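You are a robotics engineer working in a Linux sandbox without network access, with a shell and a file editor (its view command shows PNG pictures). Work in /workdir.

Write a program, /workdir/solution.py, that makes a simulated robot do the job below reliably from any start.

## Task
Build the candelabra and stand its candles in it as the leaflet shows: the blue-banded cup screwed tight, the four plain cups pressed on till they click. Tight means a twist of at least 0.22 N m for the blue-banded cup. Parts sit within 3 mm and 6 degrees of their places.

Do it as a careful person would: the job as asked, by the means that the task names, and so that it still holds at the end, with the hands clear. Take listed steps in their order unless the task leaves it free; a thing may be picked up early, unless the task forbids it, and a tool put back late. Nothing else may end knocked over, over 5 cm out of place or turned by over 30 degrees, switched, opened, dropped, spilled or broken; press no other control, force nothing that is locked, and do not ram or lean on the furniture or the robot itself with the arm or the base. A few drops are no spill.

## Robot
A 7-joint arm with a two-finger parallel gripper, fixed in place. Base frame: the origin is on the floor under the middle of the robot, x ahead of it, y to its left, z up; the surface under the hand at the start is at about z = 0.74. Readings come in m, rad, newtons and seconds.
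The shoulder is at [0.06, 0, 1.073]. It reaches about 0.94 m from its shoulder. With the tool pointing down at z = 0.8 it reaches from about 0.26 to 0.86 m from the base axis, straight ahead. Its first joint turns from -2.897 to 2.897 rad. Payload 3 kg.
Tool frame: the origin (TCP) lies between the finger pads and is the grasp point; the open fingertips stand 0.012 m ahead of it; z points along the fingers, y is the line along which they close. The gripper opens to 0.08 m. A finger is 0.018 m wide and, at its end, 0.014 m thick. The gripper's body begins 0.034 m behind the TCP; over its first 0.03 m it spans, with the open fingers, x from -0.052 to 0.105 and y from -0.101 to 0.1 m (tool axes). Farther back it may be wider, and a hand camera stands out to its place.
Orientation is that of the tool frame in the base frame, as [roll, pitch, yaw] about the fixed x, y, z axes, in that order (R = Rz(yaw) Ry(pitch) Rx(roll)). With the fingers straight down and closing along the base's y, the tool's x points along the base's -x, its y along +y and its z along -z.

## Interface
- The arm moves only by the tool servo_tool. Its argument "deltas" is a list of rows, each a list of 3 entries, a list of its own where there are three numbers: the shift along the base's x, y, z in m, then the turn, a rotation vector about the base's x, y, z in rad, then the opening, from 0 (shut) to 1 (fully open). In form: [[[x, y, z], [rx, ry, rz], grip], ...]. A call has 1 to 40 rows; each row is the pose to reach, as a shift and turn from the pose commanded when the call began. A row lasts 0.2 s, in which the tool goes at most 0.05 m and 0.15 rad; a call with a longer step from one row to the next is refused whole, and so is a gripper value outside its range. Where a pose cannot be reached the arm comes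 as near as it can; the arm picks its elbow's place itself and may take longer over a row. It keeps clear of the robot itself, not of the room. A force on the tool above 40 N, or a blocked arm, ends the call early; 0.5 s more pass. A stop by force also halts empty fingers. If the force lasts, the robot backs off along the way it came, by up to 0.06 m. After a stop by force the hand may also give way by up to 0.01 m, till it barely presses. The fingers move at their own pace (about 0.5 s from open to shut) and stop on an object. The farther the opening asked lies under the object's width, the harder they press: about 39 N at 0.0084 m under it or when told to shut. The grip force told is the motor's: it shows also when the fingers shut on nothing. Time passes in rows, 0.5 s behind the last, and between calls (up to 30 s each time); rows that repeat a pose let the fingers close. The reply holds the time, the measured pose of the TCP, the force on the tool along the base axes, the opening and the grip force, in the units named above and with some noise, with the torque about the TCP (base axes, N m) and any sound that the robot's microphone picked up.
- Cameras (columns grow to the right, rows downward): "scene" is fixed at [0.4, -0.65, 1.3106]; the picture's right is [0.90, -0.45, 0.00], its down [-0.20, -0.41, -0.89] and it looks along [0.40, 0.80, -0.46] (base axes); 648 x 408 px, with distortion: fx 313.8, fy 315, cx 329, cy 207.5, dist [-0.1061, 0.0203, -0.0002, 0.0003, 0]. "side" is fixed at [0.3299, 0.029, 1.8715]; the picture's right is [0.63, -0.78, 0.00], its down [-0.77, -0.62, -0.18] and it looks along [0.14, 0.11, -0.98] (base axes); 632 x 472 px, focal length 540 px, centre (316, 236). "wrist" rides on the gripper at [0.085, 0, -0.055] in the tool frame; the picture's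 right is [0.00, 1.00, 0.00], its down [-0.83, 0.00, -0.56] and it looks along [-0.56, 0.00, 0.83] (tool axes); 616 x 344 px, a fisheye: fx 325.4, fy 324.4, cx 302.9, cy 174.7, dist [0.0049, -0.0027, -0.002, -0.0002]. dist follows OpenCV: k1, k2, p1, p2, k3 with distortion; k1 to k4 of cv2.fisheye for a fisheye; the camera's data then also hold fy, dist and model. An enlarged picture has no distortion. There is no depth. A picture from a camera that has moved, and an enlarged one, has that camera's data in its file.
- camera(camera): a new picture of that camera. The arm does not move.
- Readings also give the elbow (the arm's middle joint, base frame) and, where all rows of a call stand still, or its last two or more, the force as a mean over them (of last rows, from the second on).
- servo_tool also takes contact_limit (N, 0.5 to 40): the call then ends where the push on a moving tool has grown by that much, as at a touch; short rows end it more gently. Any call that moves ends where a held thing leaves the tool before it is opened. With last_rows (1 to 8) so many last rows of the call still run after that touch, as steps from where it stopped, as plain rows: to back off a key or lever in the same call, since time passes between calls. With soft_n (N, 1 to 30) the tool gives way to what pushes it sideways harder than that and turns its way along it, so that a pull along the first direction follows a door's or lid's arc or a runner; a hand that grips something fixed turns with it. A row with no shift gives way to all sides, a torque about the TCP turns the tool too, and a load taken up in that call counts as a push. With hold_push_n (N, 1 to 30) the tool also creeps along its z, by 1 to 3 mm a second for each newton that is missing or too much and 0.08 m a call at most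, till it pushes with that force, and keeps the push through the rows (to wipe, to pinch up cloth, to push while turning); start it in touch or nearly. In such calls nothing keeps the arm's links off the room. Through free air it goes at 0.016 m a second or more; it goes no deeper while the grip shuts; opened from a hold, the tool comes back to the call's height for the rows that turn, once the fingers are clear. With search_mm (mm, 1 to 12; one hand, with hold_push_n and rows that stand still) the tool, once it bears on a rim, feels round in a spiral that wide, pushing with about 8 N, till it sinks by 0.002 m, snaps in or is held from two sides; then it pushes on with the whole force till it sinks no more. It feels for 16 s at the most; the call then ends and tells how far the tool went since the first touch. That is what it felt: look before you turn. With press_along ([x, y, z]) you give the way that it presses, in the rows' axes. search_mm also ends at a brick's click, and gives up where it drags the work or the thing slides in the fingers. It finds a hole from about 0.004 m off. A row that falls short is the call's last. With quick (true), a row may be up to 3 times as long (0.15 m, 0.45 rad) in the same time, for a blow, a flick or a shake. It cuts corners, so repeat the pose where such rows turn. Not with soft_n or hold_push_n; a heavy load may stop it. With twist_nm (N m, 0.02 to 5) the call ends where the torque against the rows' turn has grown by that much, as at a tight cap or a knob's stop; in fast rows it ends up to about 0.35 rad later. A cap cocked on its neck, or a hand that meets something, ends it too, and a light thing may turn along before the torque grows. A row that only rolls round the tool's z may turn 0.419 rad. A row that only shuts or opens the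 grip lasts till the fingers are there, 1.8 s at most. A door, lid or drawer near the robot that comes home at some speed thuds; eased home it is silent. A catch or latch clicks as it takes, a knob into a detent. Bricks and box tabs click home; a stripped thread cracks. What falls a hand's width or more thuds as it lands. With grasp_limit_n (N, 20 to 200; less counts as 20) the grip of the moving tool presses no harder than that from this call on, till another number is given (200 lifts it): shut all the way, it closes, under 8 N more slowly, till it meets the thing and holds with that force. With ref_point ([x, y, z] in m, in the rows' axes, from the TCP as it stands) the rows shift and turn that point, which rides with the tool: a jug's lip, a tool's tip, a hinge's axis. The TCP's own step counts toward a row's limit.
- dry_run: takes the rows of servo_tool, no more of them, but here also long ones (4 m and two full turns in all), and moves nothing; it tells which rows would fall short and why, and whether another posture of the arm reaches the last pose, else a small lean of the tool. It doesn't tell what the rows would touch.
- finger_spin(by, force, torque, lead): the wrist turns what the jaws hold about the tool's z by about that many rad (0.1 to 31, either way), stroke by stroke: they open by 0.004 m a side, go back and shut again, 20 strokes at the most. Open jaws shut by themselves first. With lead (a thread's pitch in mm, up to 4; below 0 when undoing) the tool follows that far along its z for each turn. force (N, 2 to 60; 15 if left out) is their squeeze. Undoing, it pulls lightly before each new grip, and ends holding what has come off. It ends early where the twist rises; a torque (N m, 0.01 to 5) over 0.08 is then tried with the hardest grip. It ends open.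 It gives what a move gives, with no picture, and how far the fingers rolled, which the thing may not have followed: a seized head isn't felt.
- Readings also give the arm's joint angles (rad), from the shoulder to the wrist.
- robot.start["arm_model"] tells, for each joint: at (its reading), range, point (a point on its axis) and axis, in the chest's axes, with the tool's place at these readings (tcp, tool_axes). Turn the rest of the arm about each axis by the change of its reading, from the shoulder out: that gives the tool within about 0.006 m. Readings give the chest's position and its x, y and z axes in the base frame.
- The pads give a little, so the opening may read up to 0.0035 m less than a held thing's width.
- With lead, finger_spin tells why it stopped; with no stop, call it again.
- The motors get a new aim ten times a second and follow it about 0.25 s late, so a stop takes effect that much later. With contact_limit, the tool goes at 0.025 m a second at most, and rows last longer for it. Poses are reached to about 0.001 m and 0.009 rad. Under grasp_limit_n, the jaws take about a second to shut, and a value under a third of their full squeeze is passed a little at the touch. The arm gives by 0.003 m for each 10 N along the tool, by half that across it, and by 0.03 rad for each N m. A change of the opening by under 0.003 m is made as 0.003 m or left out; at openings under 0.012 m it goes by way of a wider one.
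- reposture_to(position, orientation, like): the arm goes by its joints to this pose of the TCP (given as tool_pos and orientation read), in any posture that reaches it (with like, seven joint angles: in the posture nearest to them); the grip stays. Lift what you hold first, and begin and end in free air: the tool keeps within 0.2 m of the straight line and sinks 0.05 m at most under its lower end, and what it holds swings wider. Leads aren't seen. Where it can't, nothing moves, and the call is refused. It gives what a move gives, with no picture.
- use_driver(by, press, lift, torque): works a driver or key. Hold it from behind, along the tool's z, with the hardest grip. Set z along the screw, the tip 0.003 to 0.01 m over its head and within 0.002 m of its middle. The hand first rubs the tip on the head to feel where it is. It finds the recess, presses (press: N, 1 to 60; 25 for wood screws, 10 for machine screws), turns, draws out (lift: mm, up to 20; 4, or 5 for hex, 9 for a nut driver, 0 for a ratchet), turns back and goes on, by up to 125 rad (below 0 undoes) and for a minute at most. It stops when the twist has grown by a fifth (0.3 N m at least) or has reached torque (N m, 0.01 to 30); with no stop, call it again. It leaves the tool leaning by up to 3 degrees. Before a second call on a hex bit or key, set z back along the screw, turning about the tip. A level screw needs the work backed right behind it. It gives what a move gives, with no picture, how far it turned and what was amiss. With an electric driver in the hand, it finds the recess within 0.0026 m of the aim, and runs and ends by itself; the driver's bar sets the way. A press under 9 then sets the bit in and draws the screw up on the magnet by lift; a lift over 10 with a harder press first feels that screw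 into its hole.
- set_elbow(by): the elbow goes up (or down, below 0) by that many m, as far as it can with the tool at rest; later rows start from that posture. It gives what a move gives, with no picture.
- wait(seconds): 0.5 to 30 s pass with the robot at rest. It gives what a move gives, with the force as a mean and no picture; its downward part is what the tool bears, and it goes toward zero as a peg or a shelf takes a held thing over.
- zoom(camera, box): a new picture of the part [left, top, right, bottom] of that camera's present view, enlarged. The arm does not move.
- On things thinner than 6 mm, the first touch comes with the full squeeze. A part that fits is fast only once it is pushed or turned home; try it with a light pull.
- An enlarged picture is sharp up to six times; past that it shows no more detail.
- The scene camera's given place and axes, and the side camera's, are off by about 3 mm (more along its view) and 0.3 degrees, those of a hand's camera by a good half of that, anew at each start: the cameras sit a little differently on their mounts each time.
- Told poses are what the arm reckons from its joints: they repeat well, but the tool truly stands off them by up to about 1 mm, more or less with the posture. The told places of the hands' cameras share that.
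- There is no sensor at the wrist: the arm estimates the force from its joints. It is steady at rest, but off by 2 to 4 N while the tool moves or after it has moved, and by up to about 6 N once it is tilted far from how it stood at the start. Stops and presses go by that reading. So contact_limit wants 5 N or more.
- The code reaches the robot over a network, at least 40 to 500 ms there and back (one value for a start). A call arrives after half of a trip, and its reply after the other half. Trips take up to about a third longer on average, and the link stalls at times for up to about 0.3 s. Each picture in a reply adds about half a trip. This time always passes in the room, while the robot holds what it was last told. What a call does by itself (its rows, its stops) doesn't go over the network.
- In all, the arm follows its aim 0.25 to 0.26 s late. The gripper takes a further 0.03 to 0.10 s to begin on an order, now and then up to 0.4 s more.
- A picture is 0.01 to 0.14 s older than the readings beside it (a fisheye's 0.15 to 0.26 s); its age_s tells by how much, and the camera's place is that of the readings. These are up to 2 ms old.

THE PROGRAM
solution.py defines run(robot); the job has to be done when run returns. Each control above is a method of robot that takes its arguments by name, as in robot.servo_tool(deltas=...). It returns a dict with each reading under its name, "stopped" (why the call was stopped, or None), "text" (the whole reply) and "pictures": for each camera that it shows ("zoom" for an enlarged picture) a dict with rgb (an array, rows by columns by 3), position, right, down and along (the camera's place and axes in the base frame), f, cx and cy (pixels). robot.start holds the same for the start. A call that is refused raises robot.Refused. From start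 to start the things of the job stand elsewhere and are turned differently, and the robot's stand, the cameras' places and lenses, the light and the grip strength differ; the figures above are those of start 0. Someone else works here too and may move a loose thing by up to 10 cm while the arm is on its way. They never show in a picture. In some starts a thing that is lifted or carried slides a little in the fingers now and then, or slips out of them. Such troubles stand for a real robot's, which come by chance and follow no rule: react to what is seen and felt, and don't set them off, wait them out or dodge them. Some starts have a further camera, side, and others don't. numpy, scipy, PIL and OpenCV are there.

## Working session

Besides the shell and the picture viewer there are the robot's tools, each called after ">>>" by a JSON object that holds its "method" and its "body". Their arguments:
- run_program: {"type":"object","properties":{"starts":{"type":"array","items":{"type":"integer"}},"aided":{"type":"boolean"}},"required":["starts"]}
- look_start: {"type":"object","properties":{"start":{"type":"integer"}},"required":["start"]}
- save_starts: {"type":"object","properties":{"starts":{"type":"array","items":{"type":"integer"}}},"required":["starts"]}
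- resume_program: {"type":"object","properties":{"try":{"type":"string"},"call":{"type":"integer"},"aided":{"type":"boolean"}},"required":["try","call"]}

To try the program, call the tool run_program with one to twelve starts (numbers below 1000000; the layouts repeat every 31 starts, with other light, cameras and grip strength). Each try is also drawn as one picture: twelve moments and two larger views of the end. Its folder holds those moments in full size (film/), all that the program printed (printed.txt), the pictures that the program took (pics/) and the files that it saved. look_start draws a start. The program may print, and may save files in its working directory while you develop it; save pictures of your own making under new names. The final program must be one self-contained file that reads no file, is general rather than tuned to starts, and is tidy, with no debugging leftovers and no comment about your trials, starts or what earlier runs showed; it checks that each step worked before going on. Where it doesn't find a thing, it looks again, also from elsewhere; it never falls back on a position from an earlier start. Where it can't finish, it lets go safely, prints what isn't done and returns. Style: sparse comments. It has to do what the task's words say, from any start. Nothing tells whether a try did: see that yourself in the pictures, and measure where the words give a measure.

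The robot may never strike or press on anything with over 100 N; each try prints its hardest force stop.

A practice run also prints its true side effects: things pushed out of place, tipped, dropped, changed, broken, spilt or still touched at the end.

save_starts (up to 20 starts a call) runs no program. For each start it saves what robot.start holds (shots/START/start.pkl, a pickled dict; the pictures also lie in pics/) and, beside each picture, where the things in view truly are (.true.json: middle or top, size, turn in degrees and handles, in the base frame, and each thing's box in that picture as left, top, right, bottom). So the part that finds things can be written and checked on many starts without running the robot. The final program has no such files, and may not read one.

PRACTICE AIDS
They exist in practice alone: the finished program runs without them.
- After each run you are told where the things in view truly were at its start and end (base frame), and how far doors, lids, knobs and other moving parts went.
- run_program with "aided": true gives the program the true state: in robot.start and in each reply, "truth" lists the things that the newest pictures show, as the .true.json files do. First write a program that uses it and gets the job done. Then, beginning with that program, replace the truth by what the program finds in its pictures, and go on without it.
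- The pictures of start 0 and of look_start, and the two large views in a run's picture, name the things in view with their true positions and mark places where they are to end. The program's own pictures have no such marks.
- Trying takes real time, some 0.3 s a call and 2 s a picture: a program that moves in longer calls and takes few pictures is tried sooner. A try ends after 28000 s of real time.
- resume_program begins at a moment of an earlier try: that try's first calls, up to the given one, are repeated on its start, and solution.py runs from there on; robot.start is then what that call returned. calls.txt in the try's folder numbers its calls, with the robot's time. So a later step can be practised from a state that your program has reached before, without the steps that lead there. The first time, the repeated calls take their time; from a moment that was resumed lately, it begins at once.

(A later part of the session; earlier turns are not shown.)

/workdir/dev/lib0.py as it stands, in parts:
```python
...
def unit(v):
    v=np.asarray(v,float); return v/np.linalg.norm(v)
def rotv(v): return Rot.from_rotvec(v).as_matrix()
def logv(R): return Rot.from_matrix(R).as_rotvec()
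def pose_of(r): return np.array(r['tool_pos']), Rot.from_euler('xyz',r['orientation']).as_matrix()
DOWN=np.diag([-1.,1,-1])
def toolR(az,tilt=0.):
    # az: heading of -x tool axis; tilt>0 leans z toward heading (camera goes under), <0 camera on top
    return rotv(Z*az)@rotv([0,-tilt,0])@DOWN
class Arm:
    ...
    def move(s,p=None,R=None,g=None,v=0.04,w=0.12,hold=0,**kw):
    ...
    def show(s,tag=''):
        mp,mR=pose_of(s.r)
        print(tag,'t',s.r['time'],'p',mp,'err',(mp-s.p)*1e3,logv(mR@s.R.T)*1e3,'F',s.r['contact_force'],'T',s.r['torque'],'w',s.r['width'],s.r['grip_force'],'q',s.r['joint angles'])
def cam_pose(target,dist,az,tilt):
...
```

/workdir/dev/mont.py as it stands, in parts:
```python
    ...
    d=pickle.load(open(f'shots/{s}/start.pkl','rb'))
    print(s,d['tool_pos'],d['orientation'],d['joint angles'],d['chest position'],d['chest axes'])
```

View /workdir/dev/t.png

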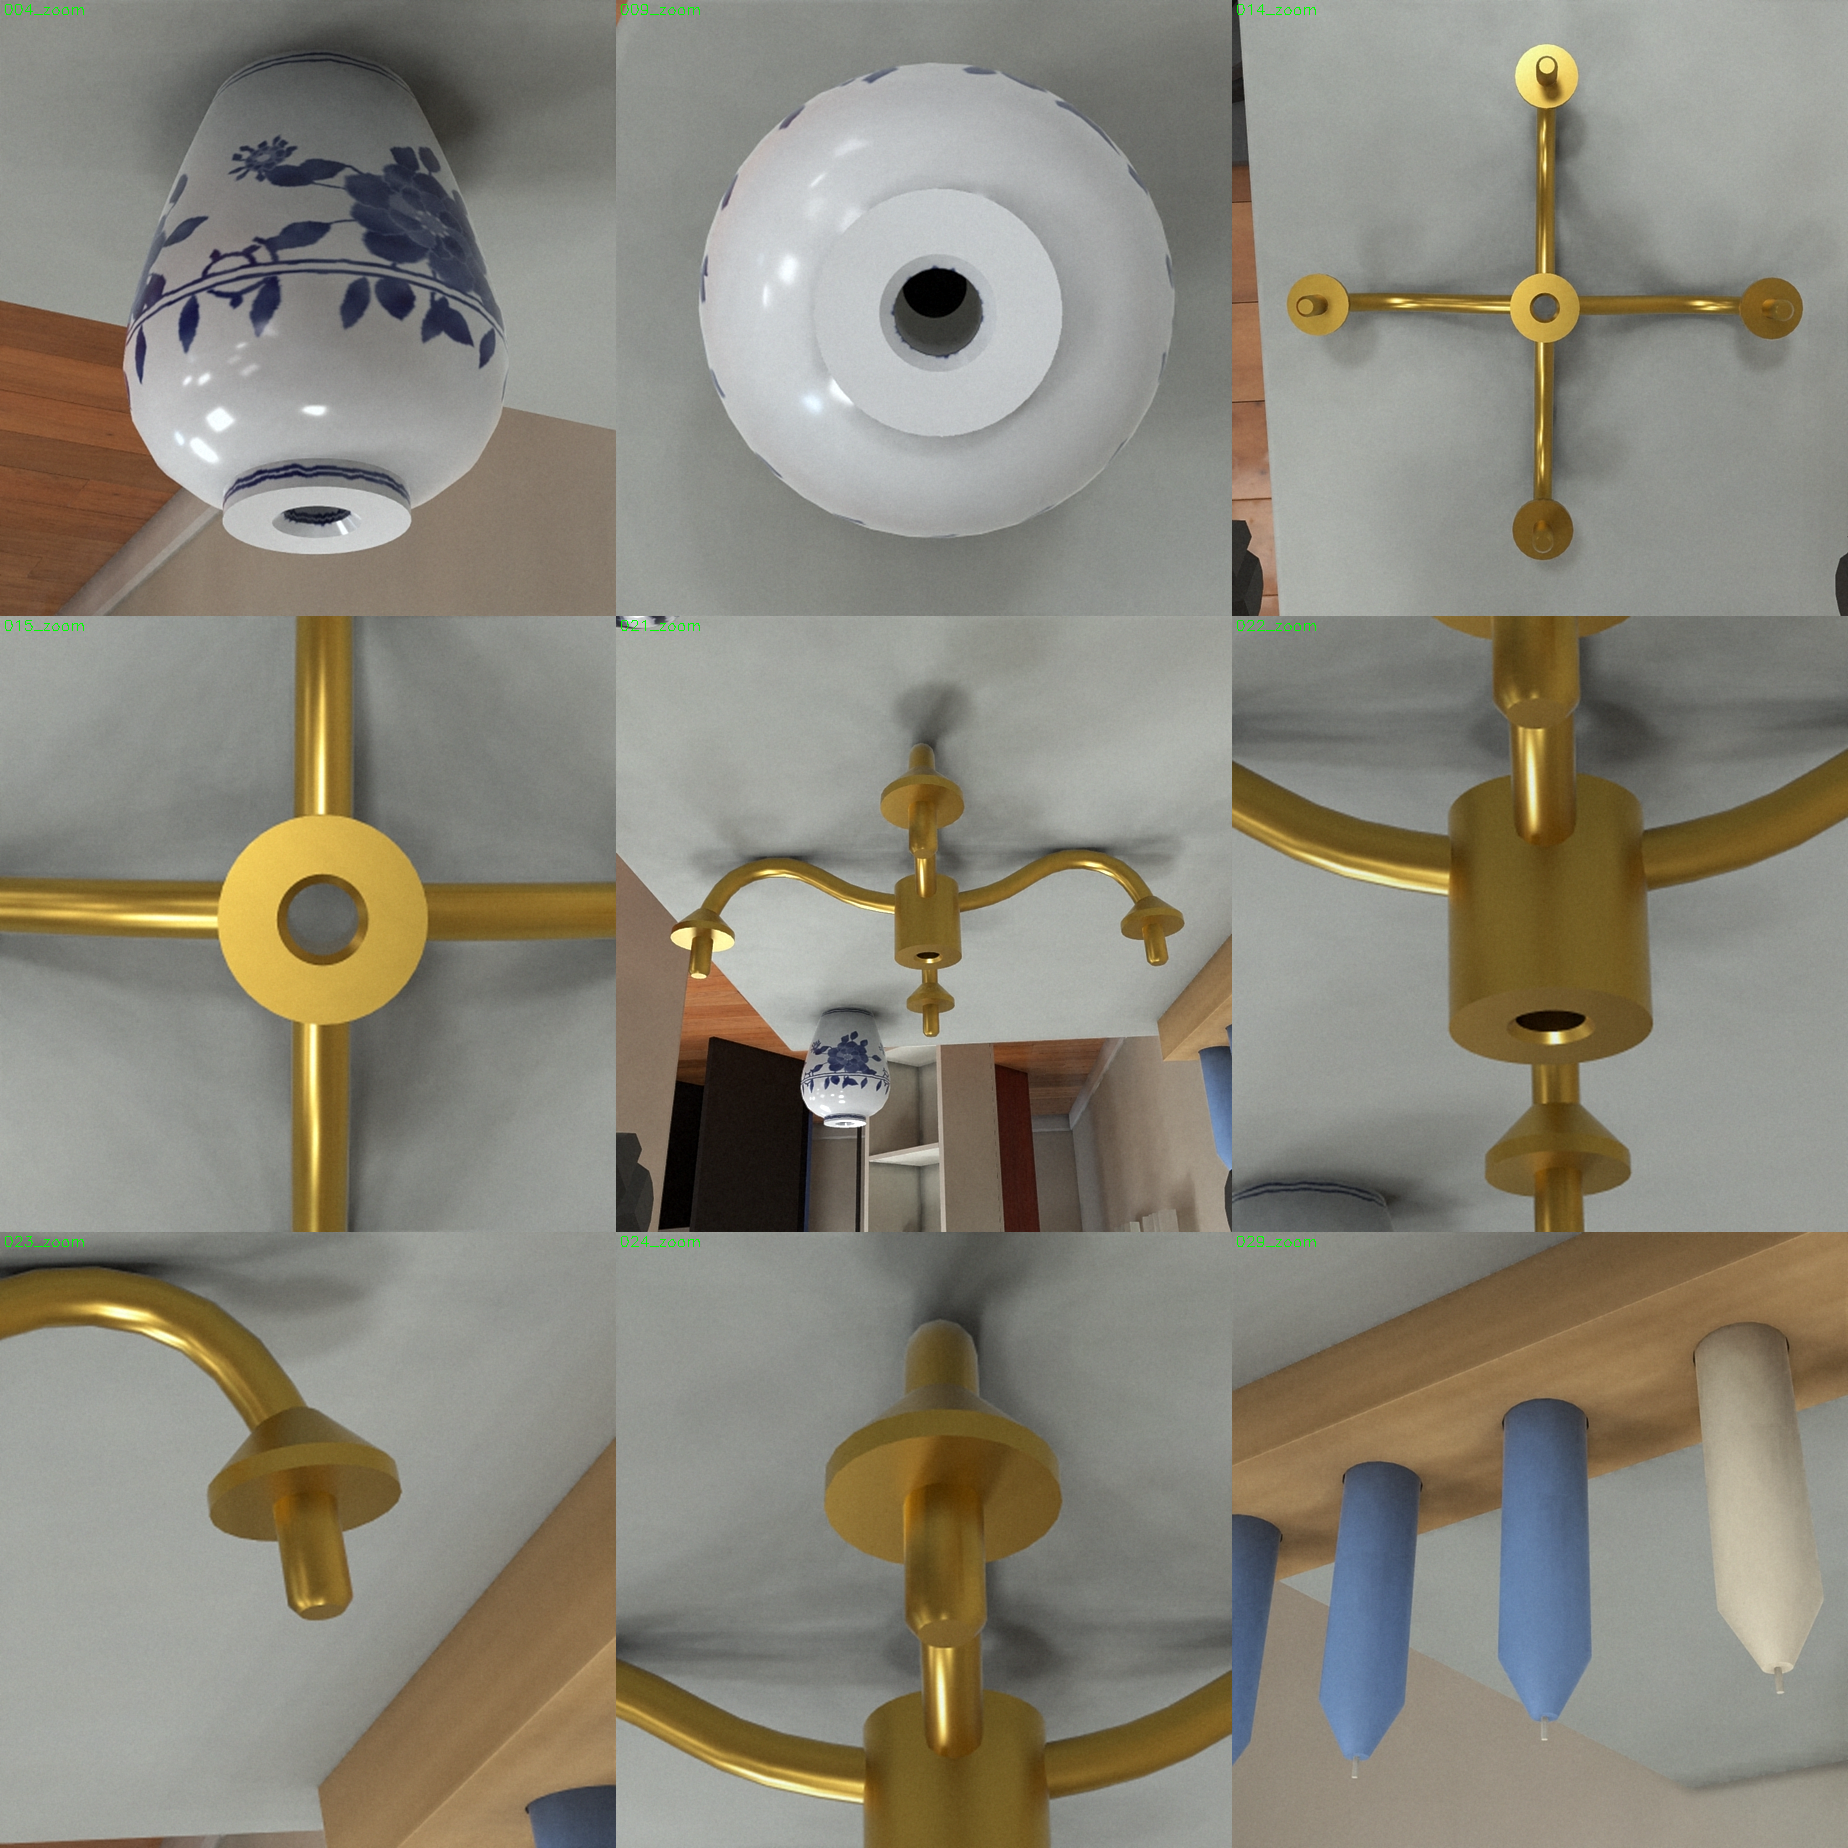

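View /workdir/dev/t2.png

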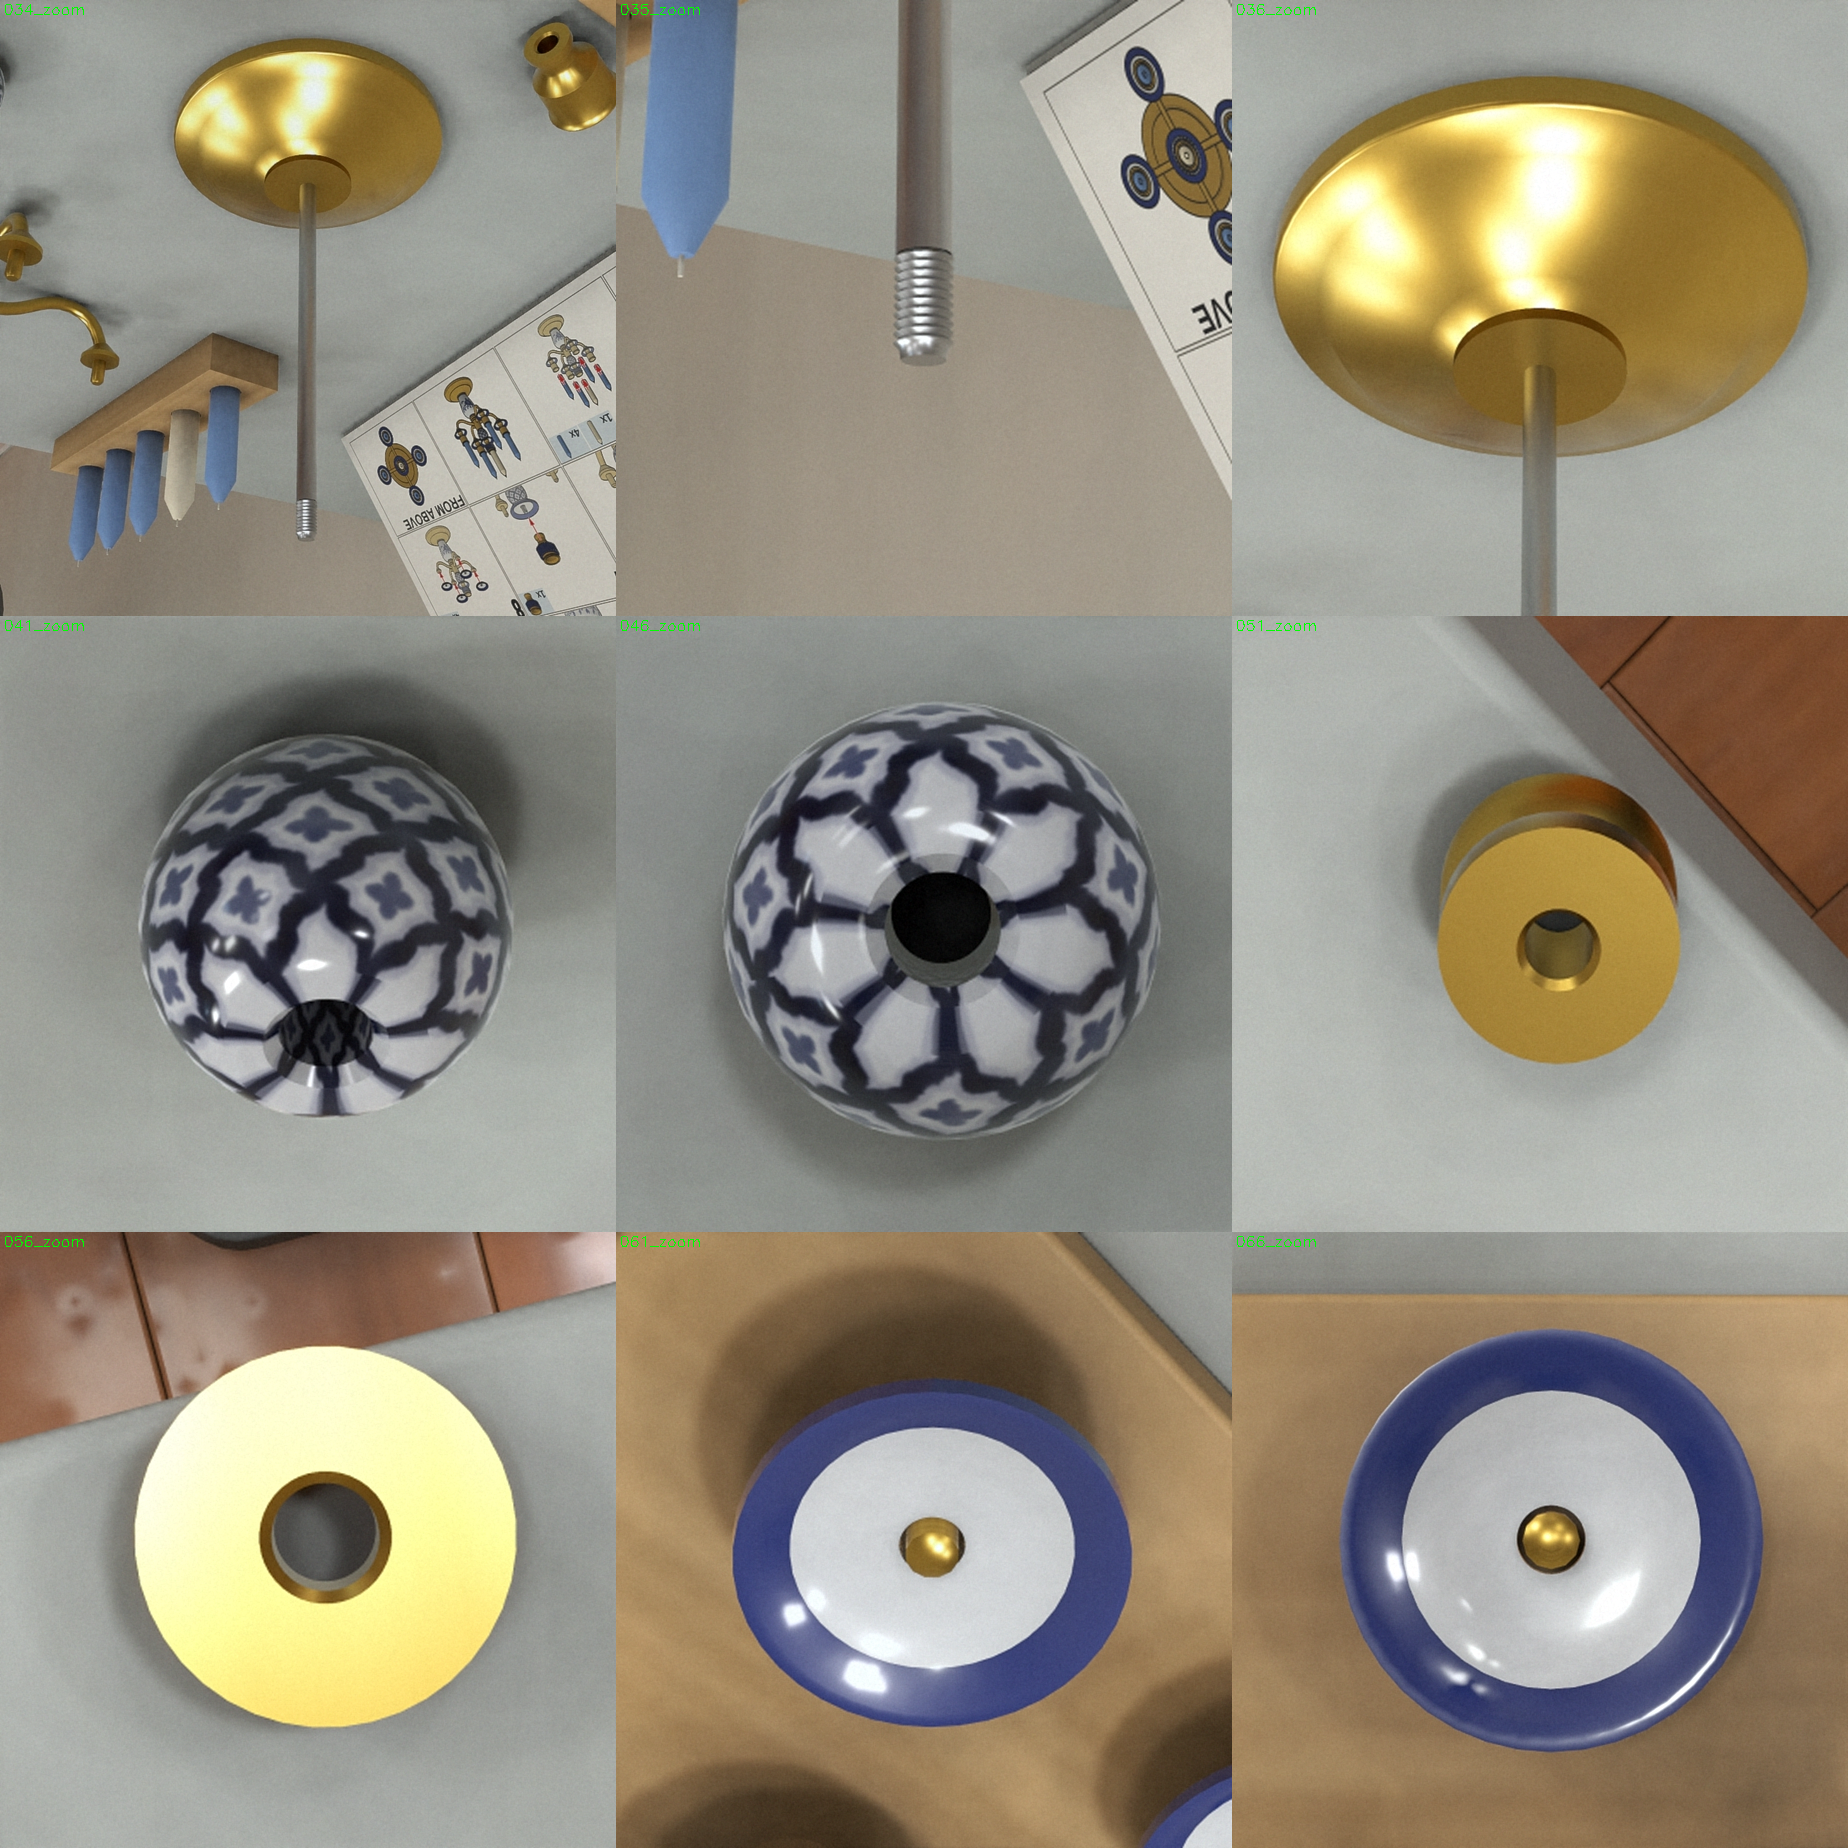

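View /workdir/dev/t3.png

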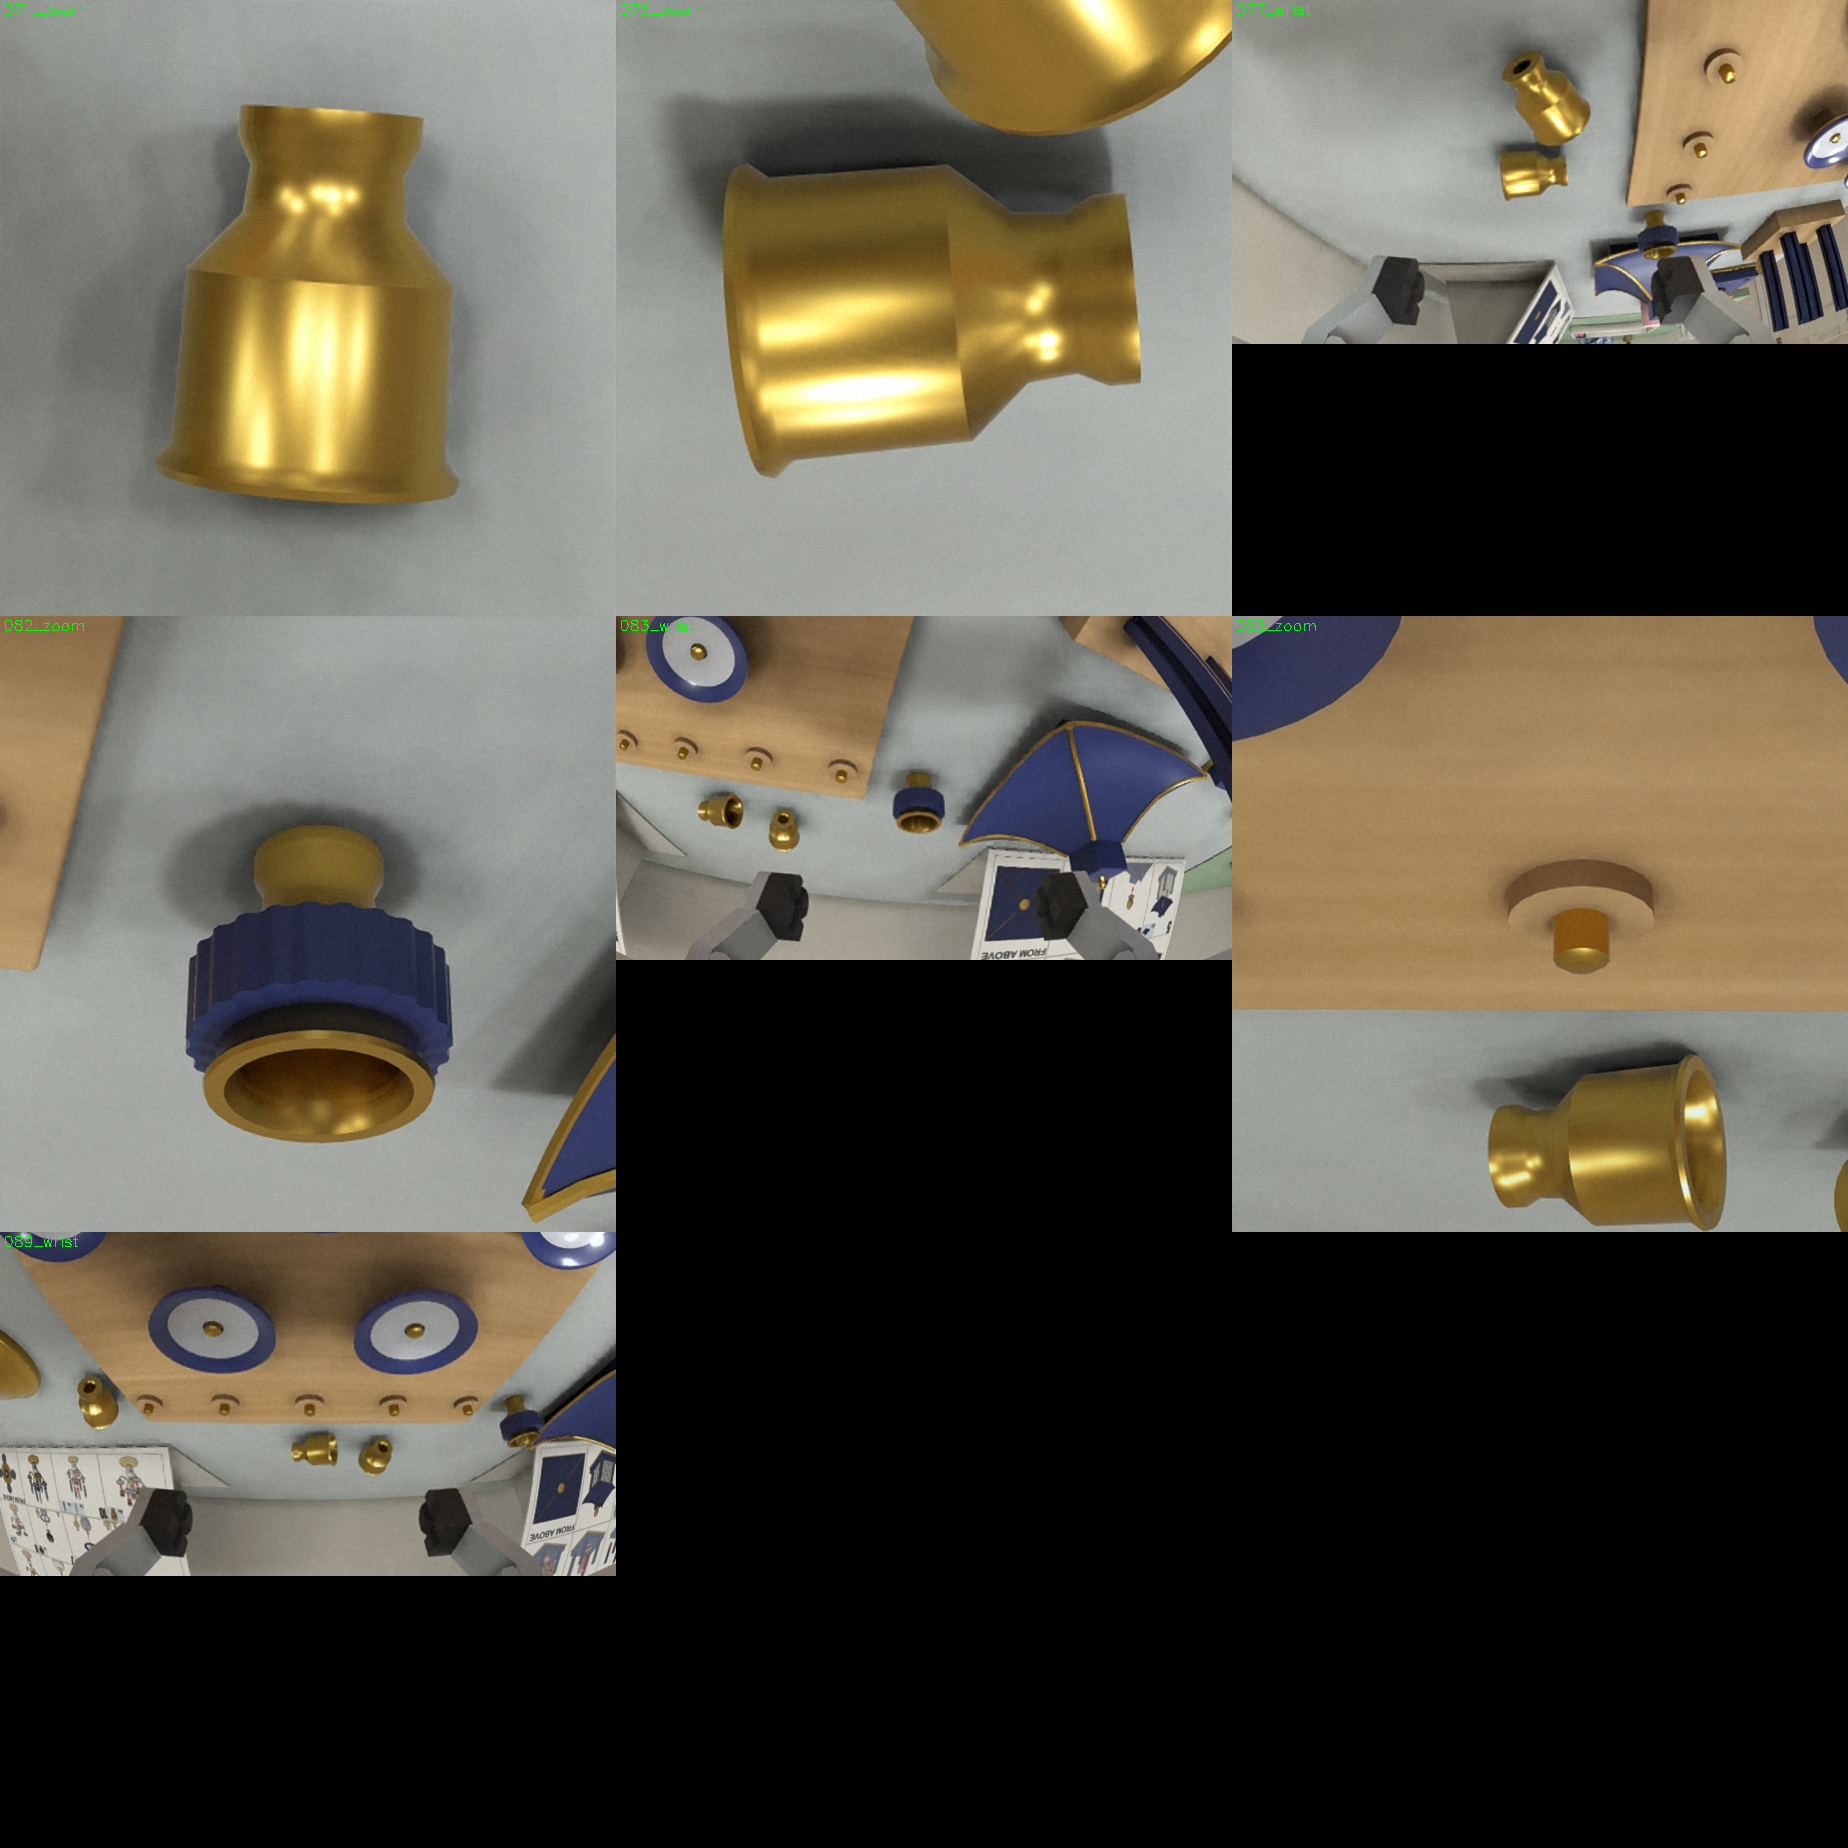

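View /workdir/dev/t4.png

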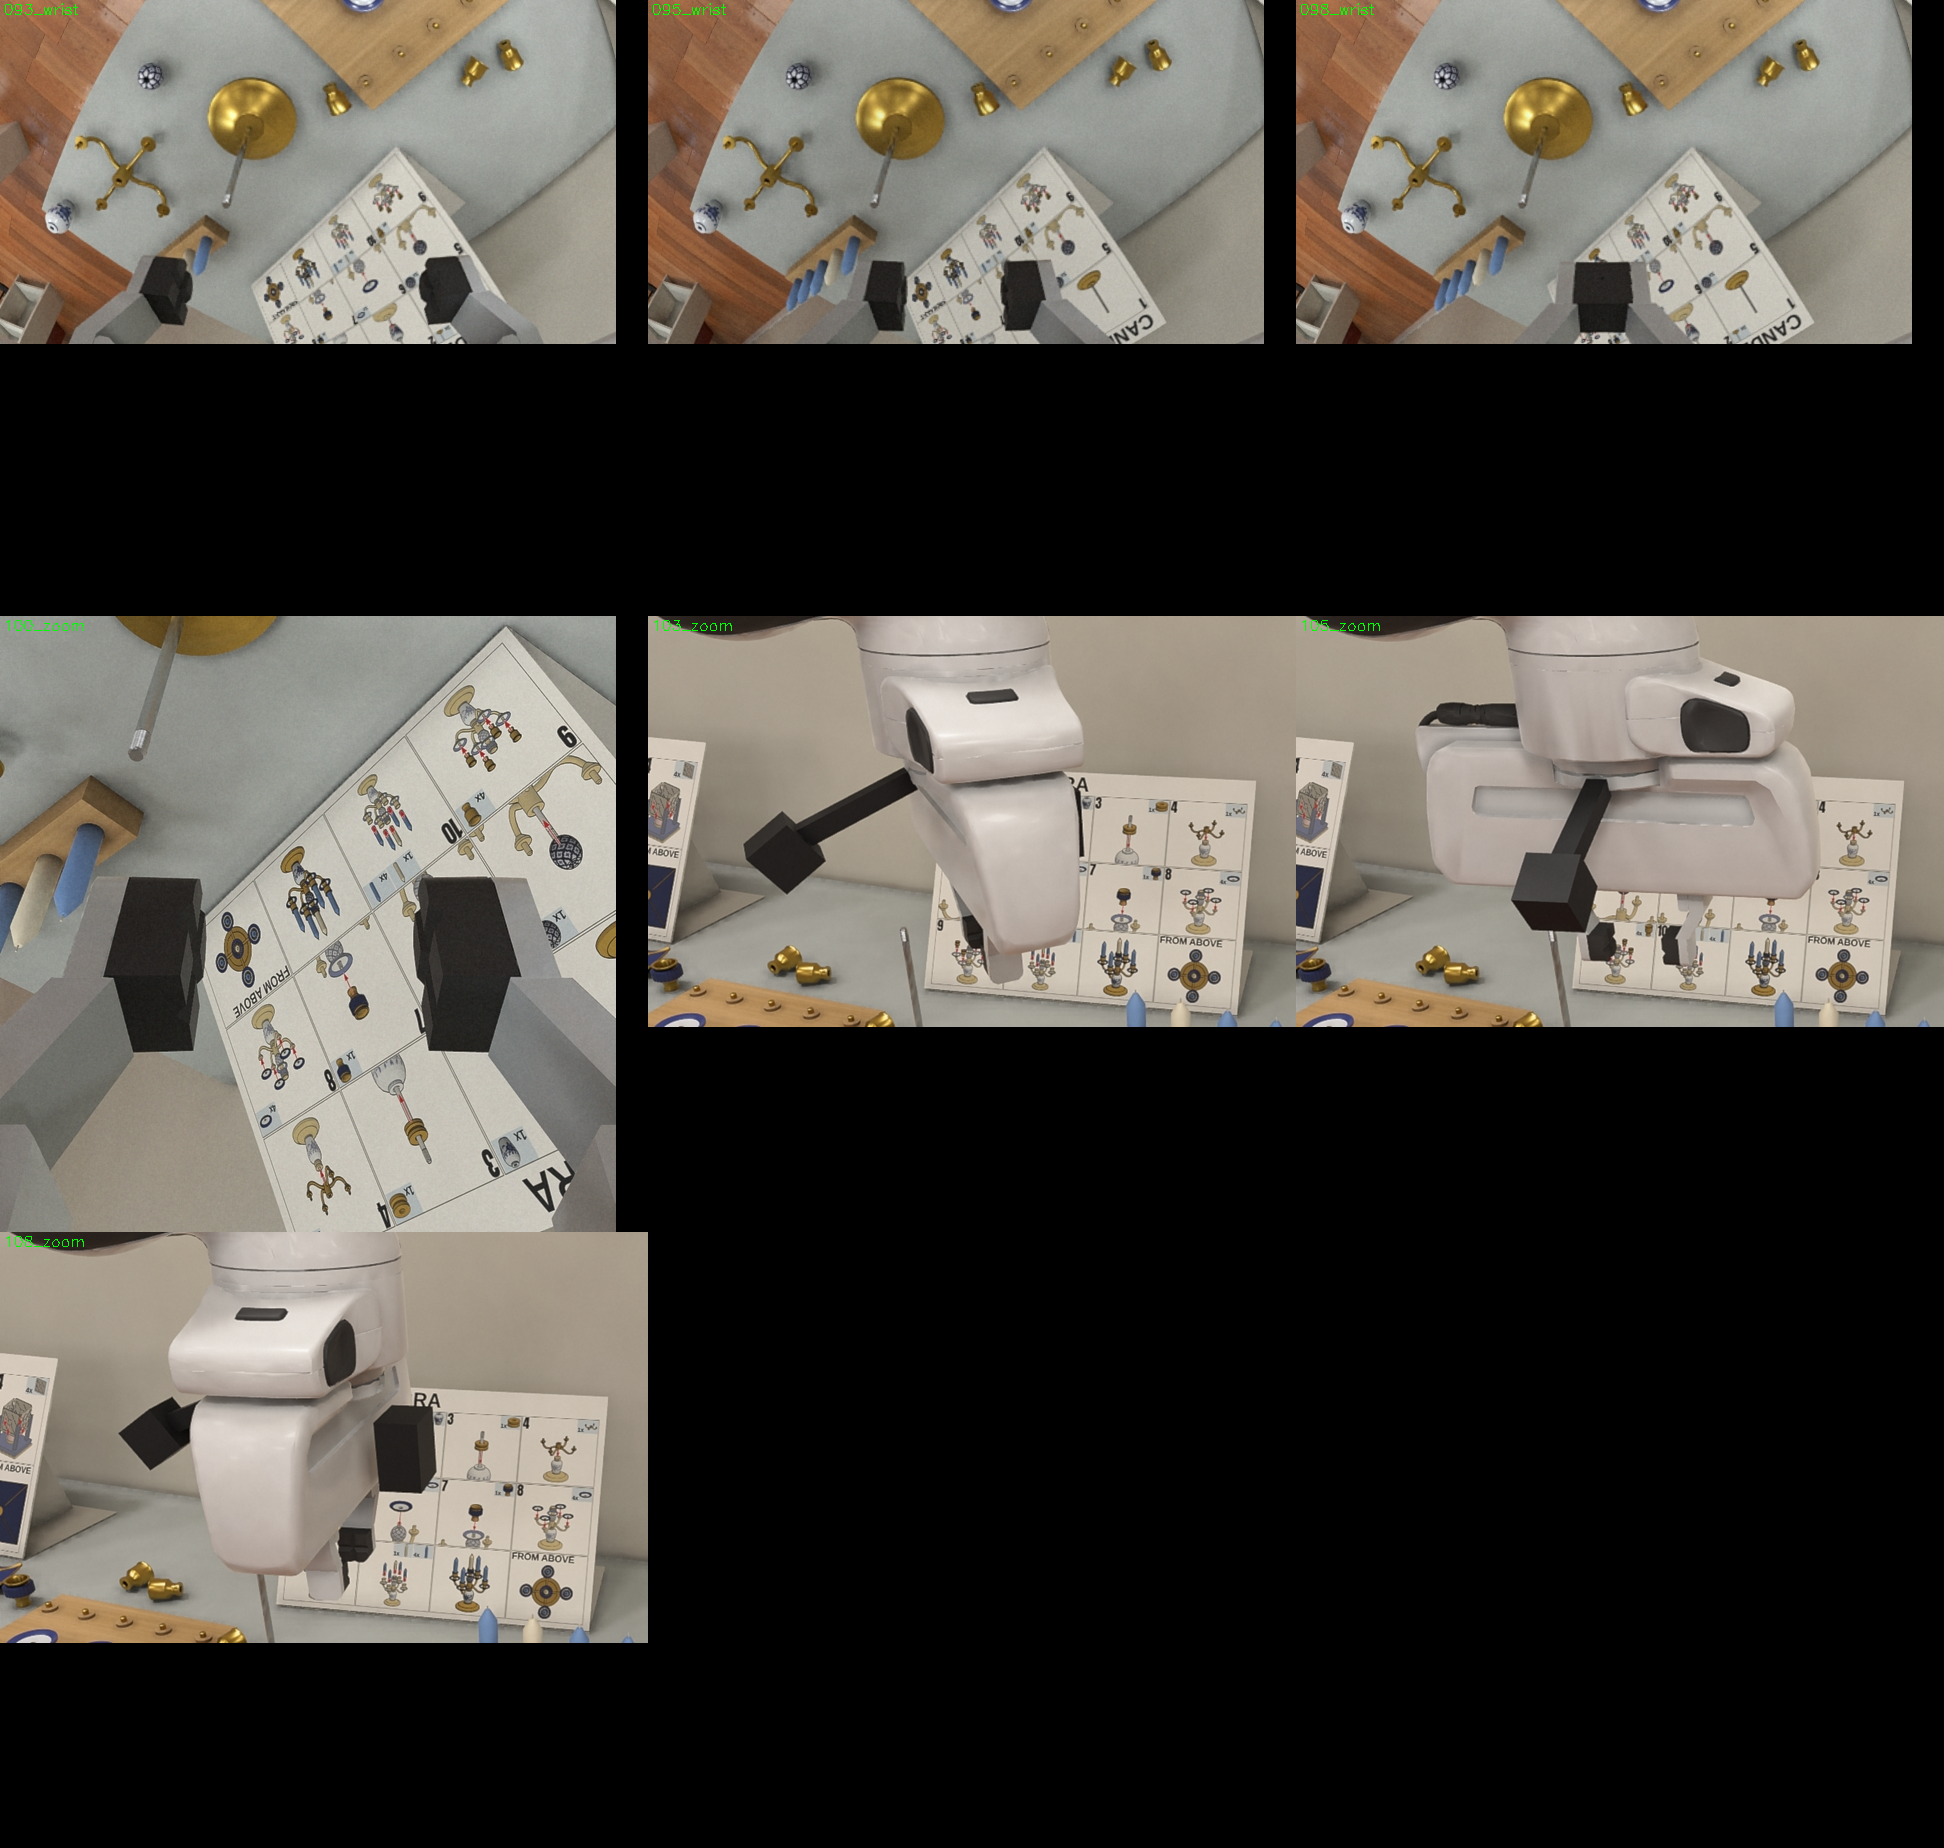

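```bash
cd /workdir
cat > dev/rect.py <<'EOF'
import json,cv2,numpy as np,sys
def load(f):
    c=json.load(open(f+'.json')); im=cv2.imread(f+'.png')
    return im,c
def proj(c,X):
    d=X-np.array(c['position']); z=d@np.array(c['along'])
    return c['cx']+c['f']*(d@np.array(c['right']))/z-0.5,c['cy']+c['f']*(d@np.array(c['down']))/z-0.5
def rect(f,O,ur,vr,s,U=None,V=(0,0,1),step=5):
    im,c=load(f); O=np.array(O,float); V=np.array(V,float)
    if U is None:
        d=O-np.array(c['position']); U=np.cross(d,V); U/=np.linalg.norm(U)
    U=np.array(U,float)
    u=np.arange(ur[0],ur[1],1/s); v=np.arange(vr[1],vr[0],-1/s)
    X=O+u[None,:,None]*U*1e-3+v[:,None,None]*V*1e-3
    x,y=proj(c,X); o=cv2.remap(im,x.astype('f4'),y.astype('f4'),cv2.INTER_CUBIC)
    g=o.copy()
    for k in range(int(np.ceil(ur[0]/step))*step,ur[1],step):
        p=int(round((k-ur[0])*s)); cv2.line(g,(p,0),(p,9999),(0,0,255) if k%(2*step)==0 else (0,255,0),1)
        if k%(2*step)==0: cv2.putText(o,str(k),(p+2,10),0,0.4,(255,0,255),1)
    for k in range(int(np.ceil(vr[0]/step))*step,vr[1],step):
        p=int(round((vr[1]-k)*s)); cv2.line(g,(0,p),(9999,p),(0,0,255) if k%(2*step)==0 else (0,255,0),1)
        if k%(2*step)==0: cv2.putText(o,str(k),(0,p-2),0,0.4,(255,0,255),1)
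    return cv2.addWeighted(o,0.75,g,0.25,0)
def row(ims):
    H=max(i.shape[0] for i in ims)
    return np.hstack([np.pad(i,((0,H-i.shape[0]),(0,4),(0,0))) for i in ims])
def col(ims):
    W=max(i.shape[1] for i in ims)
    return np.vstack([np.pad(i,((0,4),(0,W-i.shape[1]),(0,0))) for i in ims])
if __name__=='__main__':
    P='runs/004_start0/pics/'
    a=np.radians(131-90)
    r1=row([rect(P+'004_zoom',[0.679,-0.179,0.74],(-32,32),(-8,78),6),
      rect(P+'029_zoom',[0.793,0.054,0.74],(-20,20),(15,112),5.3),
      rect(P+'036_zoom',[0.506,0.229,0.74],(-70,70),(-40,46),6)])
    r2=row([rect(P+'021_zoom',[0.582,0.012,0.74],(-20,110),(-5,60),6),
      rect(P+'035_zoom',[0.506,0.229,0.74],(-12,12),(160,196),10),
      rect(P+'071_zoom',[0.383,0.588,0.754],(-20,20),(-22,22),9,U=(np.cos(a+np.pi/2),np.sin(a+np.pi/2),0),V=(np.cos(a),np.sin(a),0))])
    cv2.imwrite('dev/t.png',col([r1,r2]))
EOF
python3 dev/rect.py
cat > dev/fing.py <<'EOF'
import pickle,numpy as np,cv2
for s in range(16):
    d=pickle.load(open(f'shots/{s}/start.pkl','rb')); im=d['pictures']['wrist']['rgb'].astype(float).mean(2)
    out=[]
    for x0,x1 in((156,170),(440,455)):
        col=im[235:340,x0:x1].mean(1); g=np.diff(col); out.append((235+np.argmin(g[:45]),235+70+np.argmax(g[70:])))
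    r=im[272:284].mean(0); g=np.diff(r)
    print(s,out,170+np.argmax(g[170:215]),400+np.argmin(g[400:435]))
EOF
python3 dev/fing.py | sed 's/np.int64//g'
```

```text
0 [((256), (323)), ((256), (322))] 191 418
1 [((262), (329)), ((262), (329))] 183 426
2 [((250), (318)), ((249), (317))] 187 416
3 [((261), (329)), ((260), (328))] 182 410
4 [((260), (325)), ((259), (325))] 185 413
5 [((260), (328)), ((258), (328))] 178 417
6 [((258), (323)), ((257), (322))] 190 412
7 [((255), (320)), ((253), (320))] 206 410
8 [((256), (323)), ((257), (323))] 190 416
9 [((256), (324)), ((256), (325))] 183 417
10 [((255), (320)), ((255), (320))] 190 412
11 [((263), (332)), ((264), (333))] 176 421
12 [((250), (317)), ((249), (316))] 189 415
13 [((257), (326)), ((257), (326))] 184 417
14 [((256), (326)), ((259), (326))] 182 413
15 [((260), (325)), ((259), (325))] 185 411
```

View /workdir/dev/t.png

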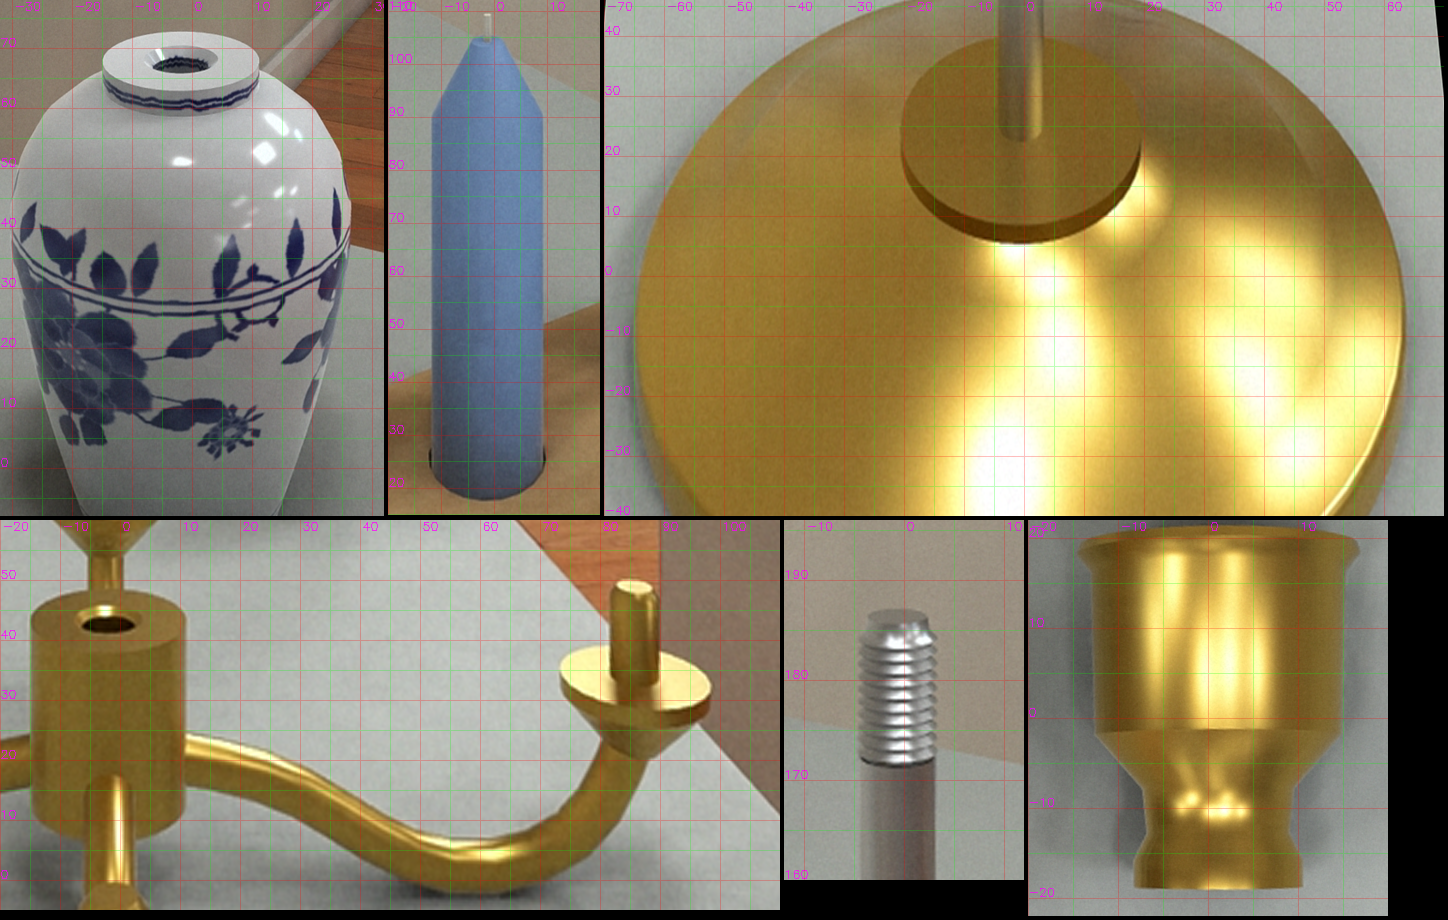

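```bash
cd /workdir; cat dev/lib0.py > solution.py; cat >> solution.py <<'EOF'
def run(robot):
    a=Arm(robot)
    c=robot.start['pictures']['scene']
    def shot(off,h):
        d=a.p+off-c['position']; u=c['cx']+c['f']*d@c['right']/(d@c['along']); v=c['cy']+c['f']*d@c['down']/(d@c['along'])
        robot.zoom(camera='scene',box=[int(u-h*1.58),int(max(0,v-h)),int(u+h*1.58),int(v+h)])
    P=np.array([0.62,-0.2,1.02])
    look=unit(P+[0,0,0.05]-c['position'])
    side=unit(np.cross(Z,look)); up=np.cross(look,side)
    a.move([0.48,-0.06,1.1])
    R=np.column_stack([side,look,-up]); print(np.linalg.det(R))
    if np.linalg.det(R)<0: R=np.column_stack([-side,look,-up])
    a.move(P,R,g=0.4,hold=3); a.show(); print('POSE',a.r['tool_pos'],a.r['orientation']); shot(up*0.06,60)
    a.move(P,rotv(up*np.pi/2)@R,hold=3); a.show();print('POSE',a.r['tool_pos'],a.r['orientation']); shot(up*0.06,70)
    shot(up*0.0,25)
    print(a.r['text'])
    r=robot.reposture_to(position=[0.45,0.1,1.1],orientation=[np.pi,0,np.pi],like=[0.25,-0.4,0,2.3,0,1.1,0.25]); print(r['text'])
    a.r=r; a.p,a.R=pose_of(r); a.show()
    a.move([0.45,0.229,1.0],toolR(0),g=0.)
    a.move([0.48,0.229,0.92],hold=2); a.show()
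    for k in range(14):
        a.move(a.p+[0.0015 if k else 0.012,0,0],hold=3); a.show()
        print([ (t['centre'],t['tilt']) for t in robot.camera(camera='wrist')['truth'] if 'foot' in t['name']])
        if abs(a.r['contact_force'][0])>20: break
    a.move([0.47,0.229,0.92]); a.move([0.47,0.229,1.05],g=1)
EOF
```

```text
(no output)
```

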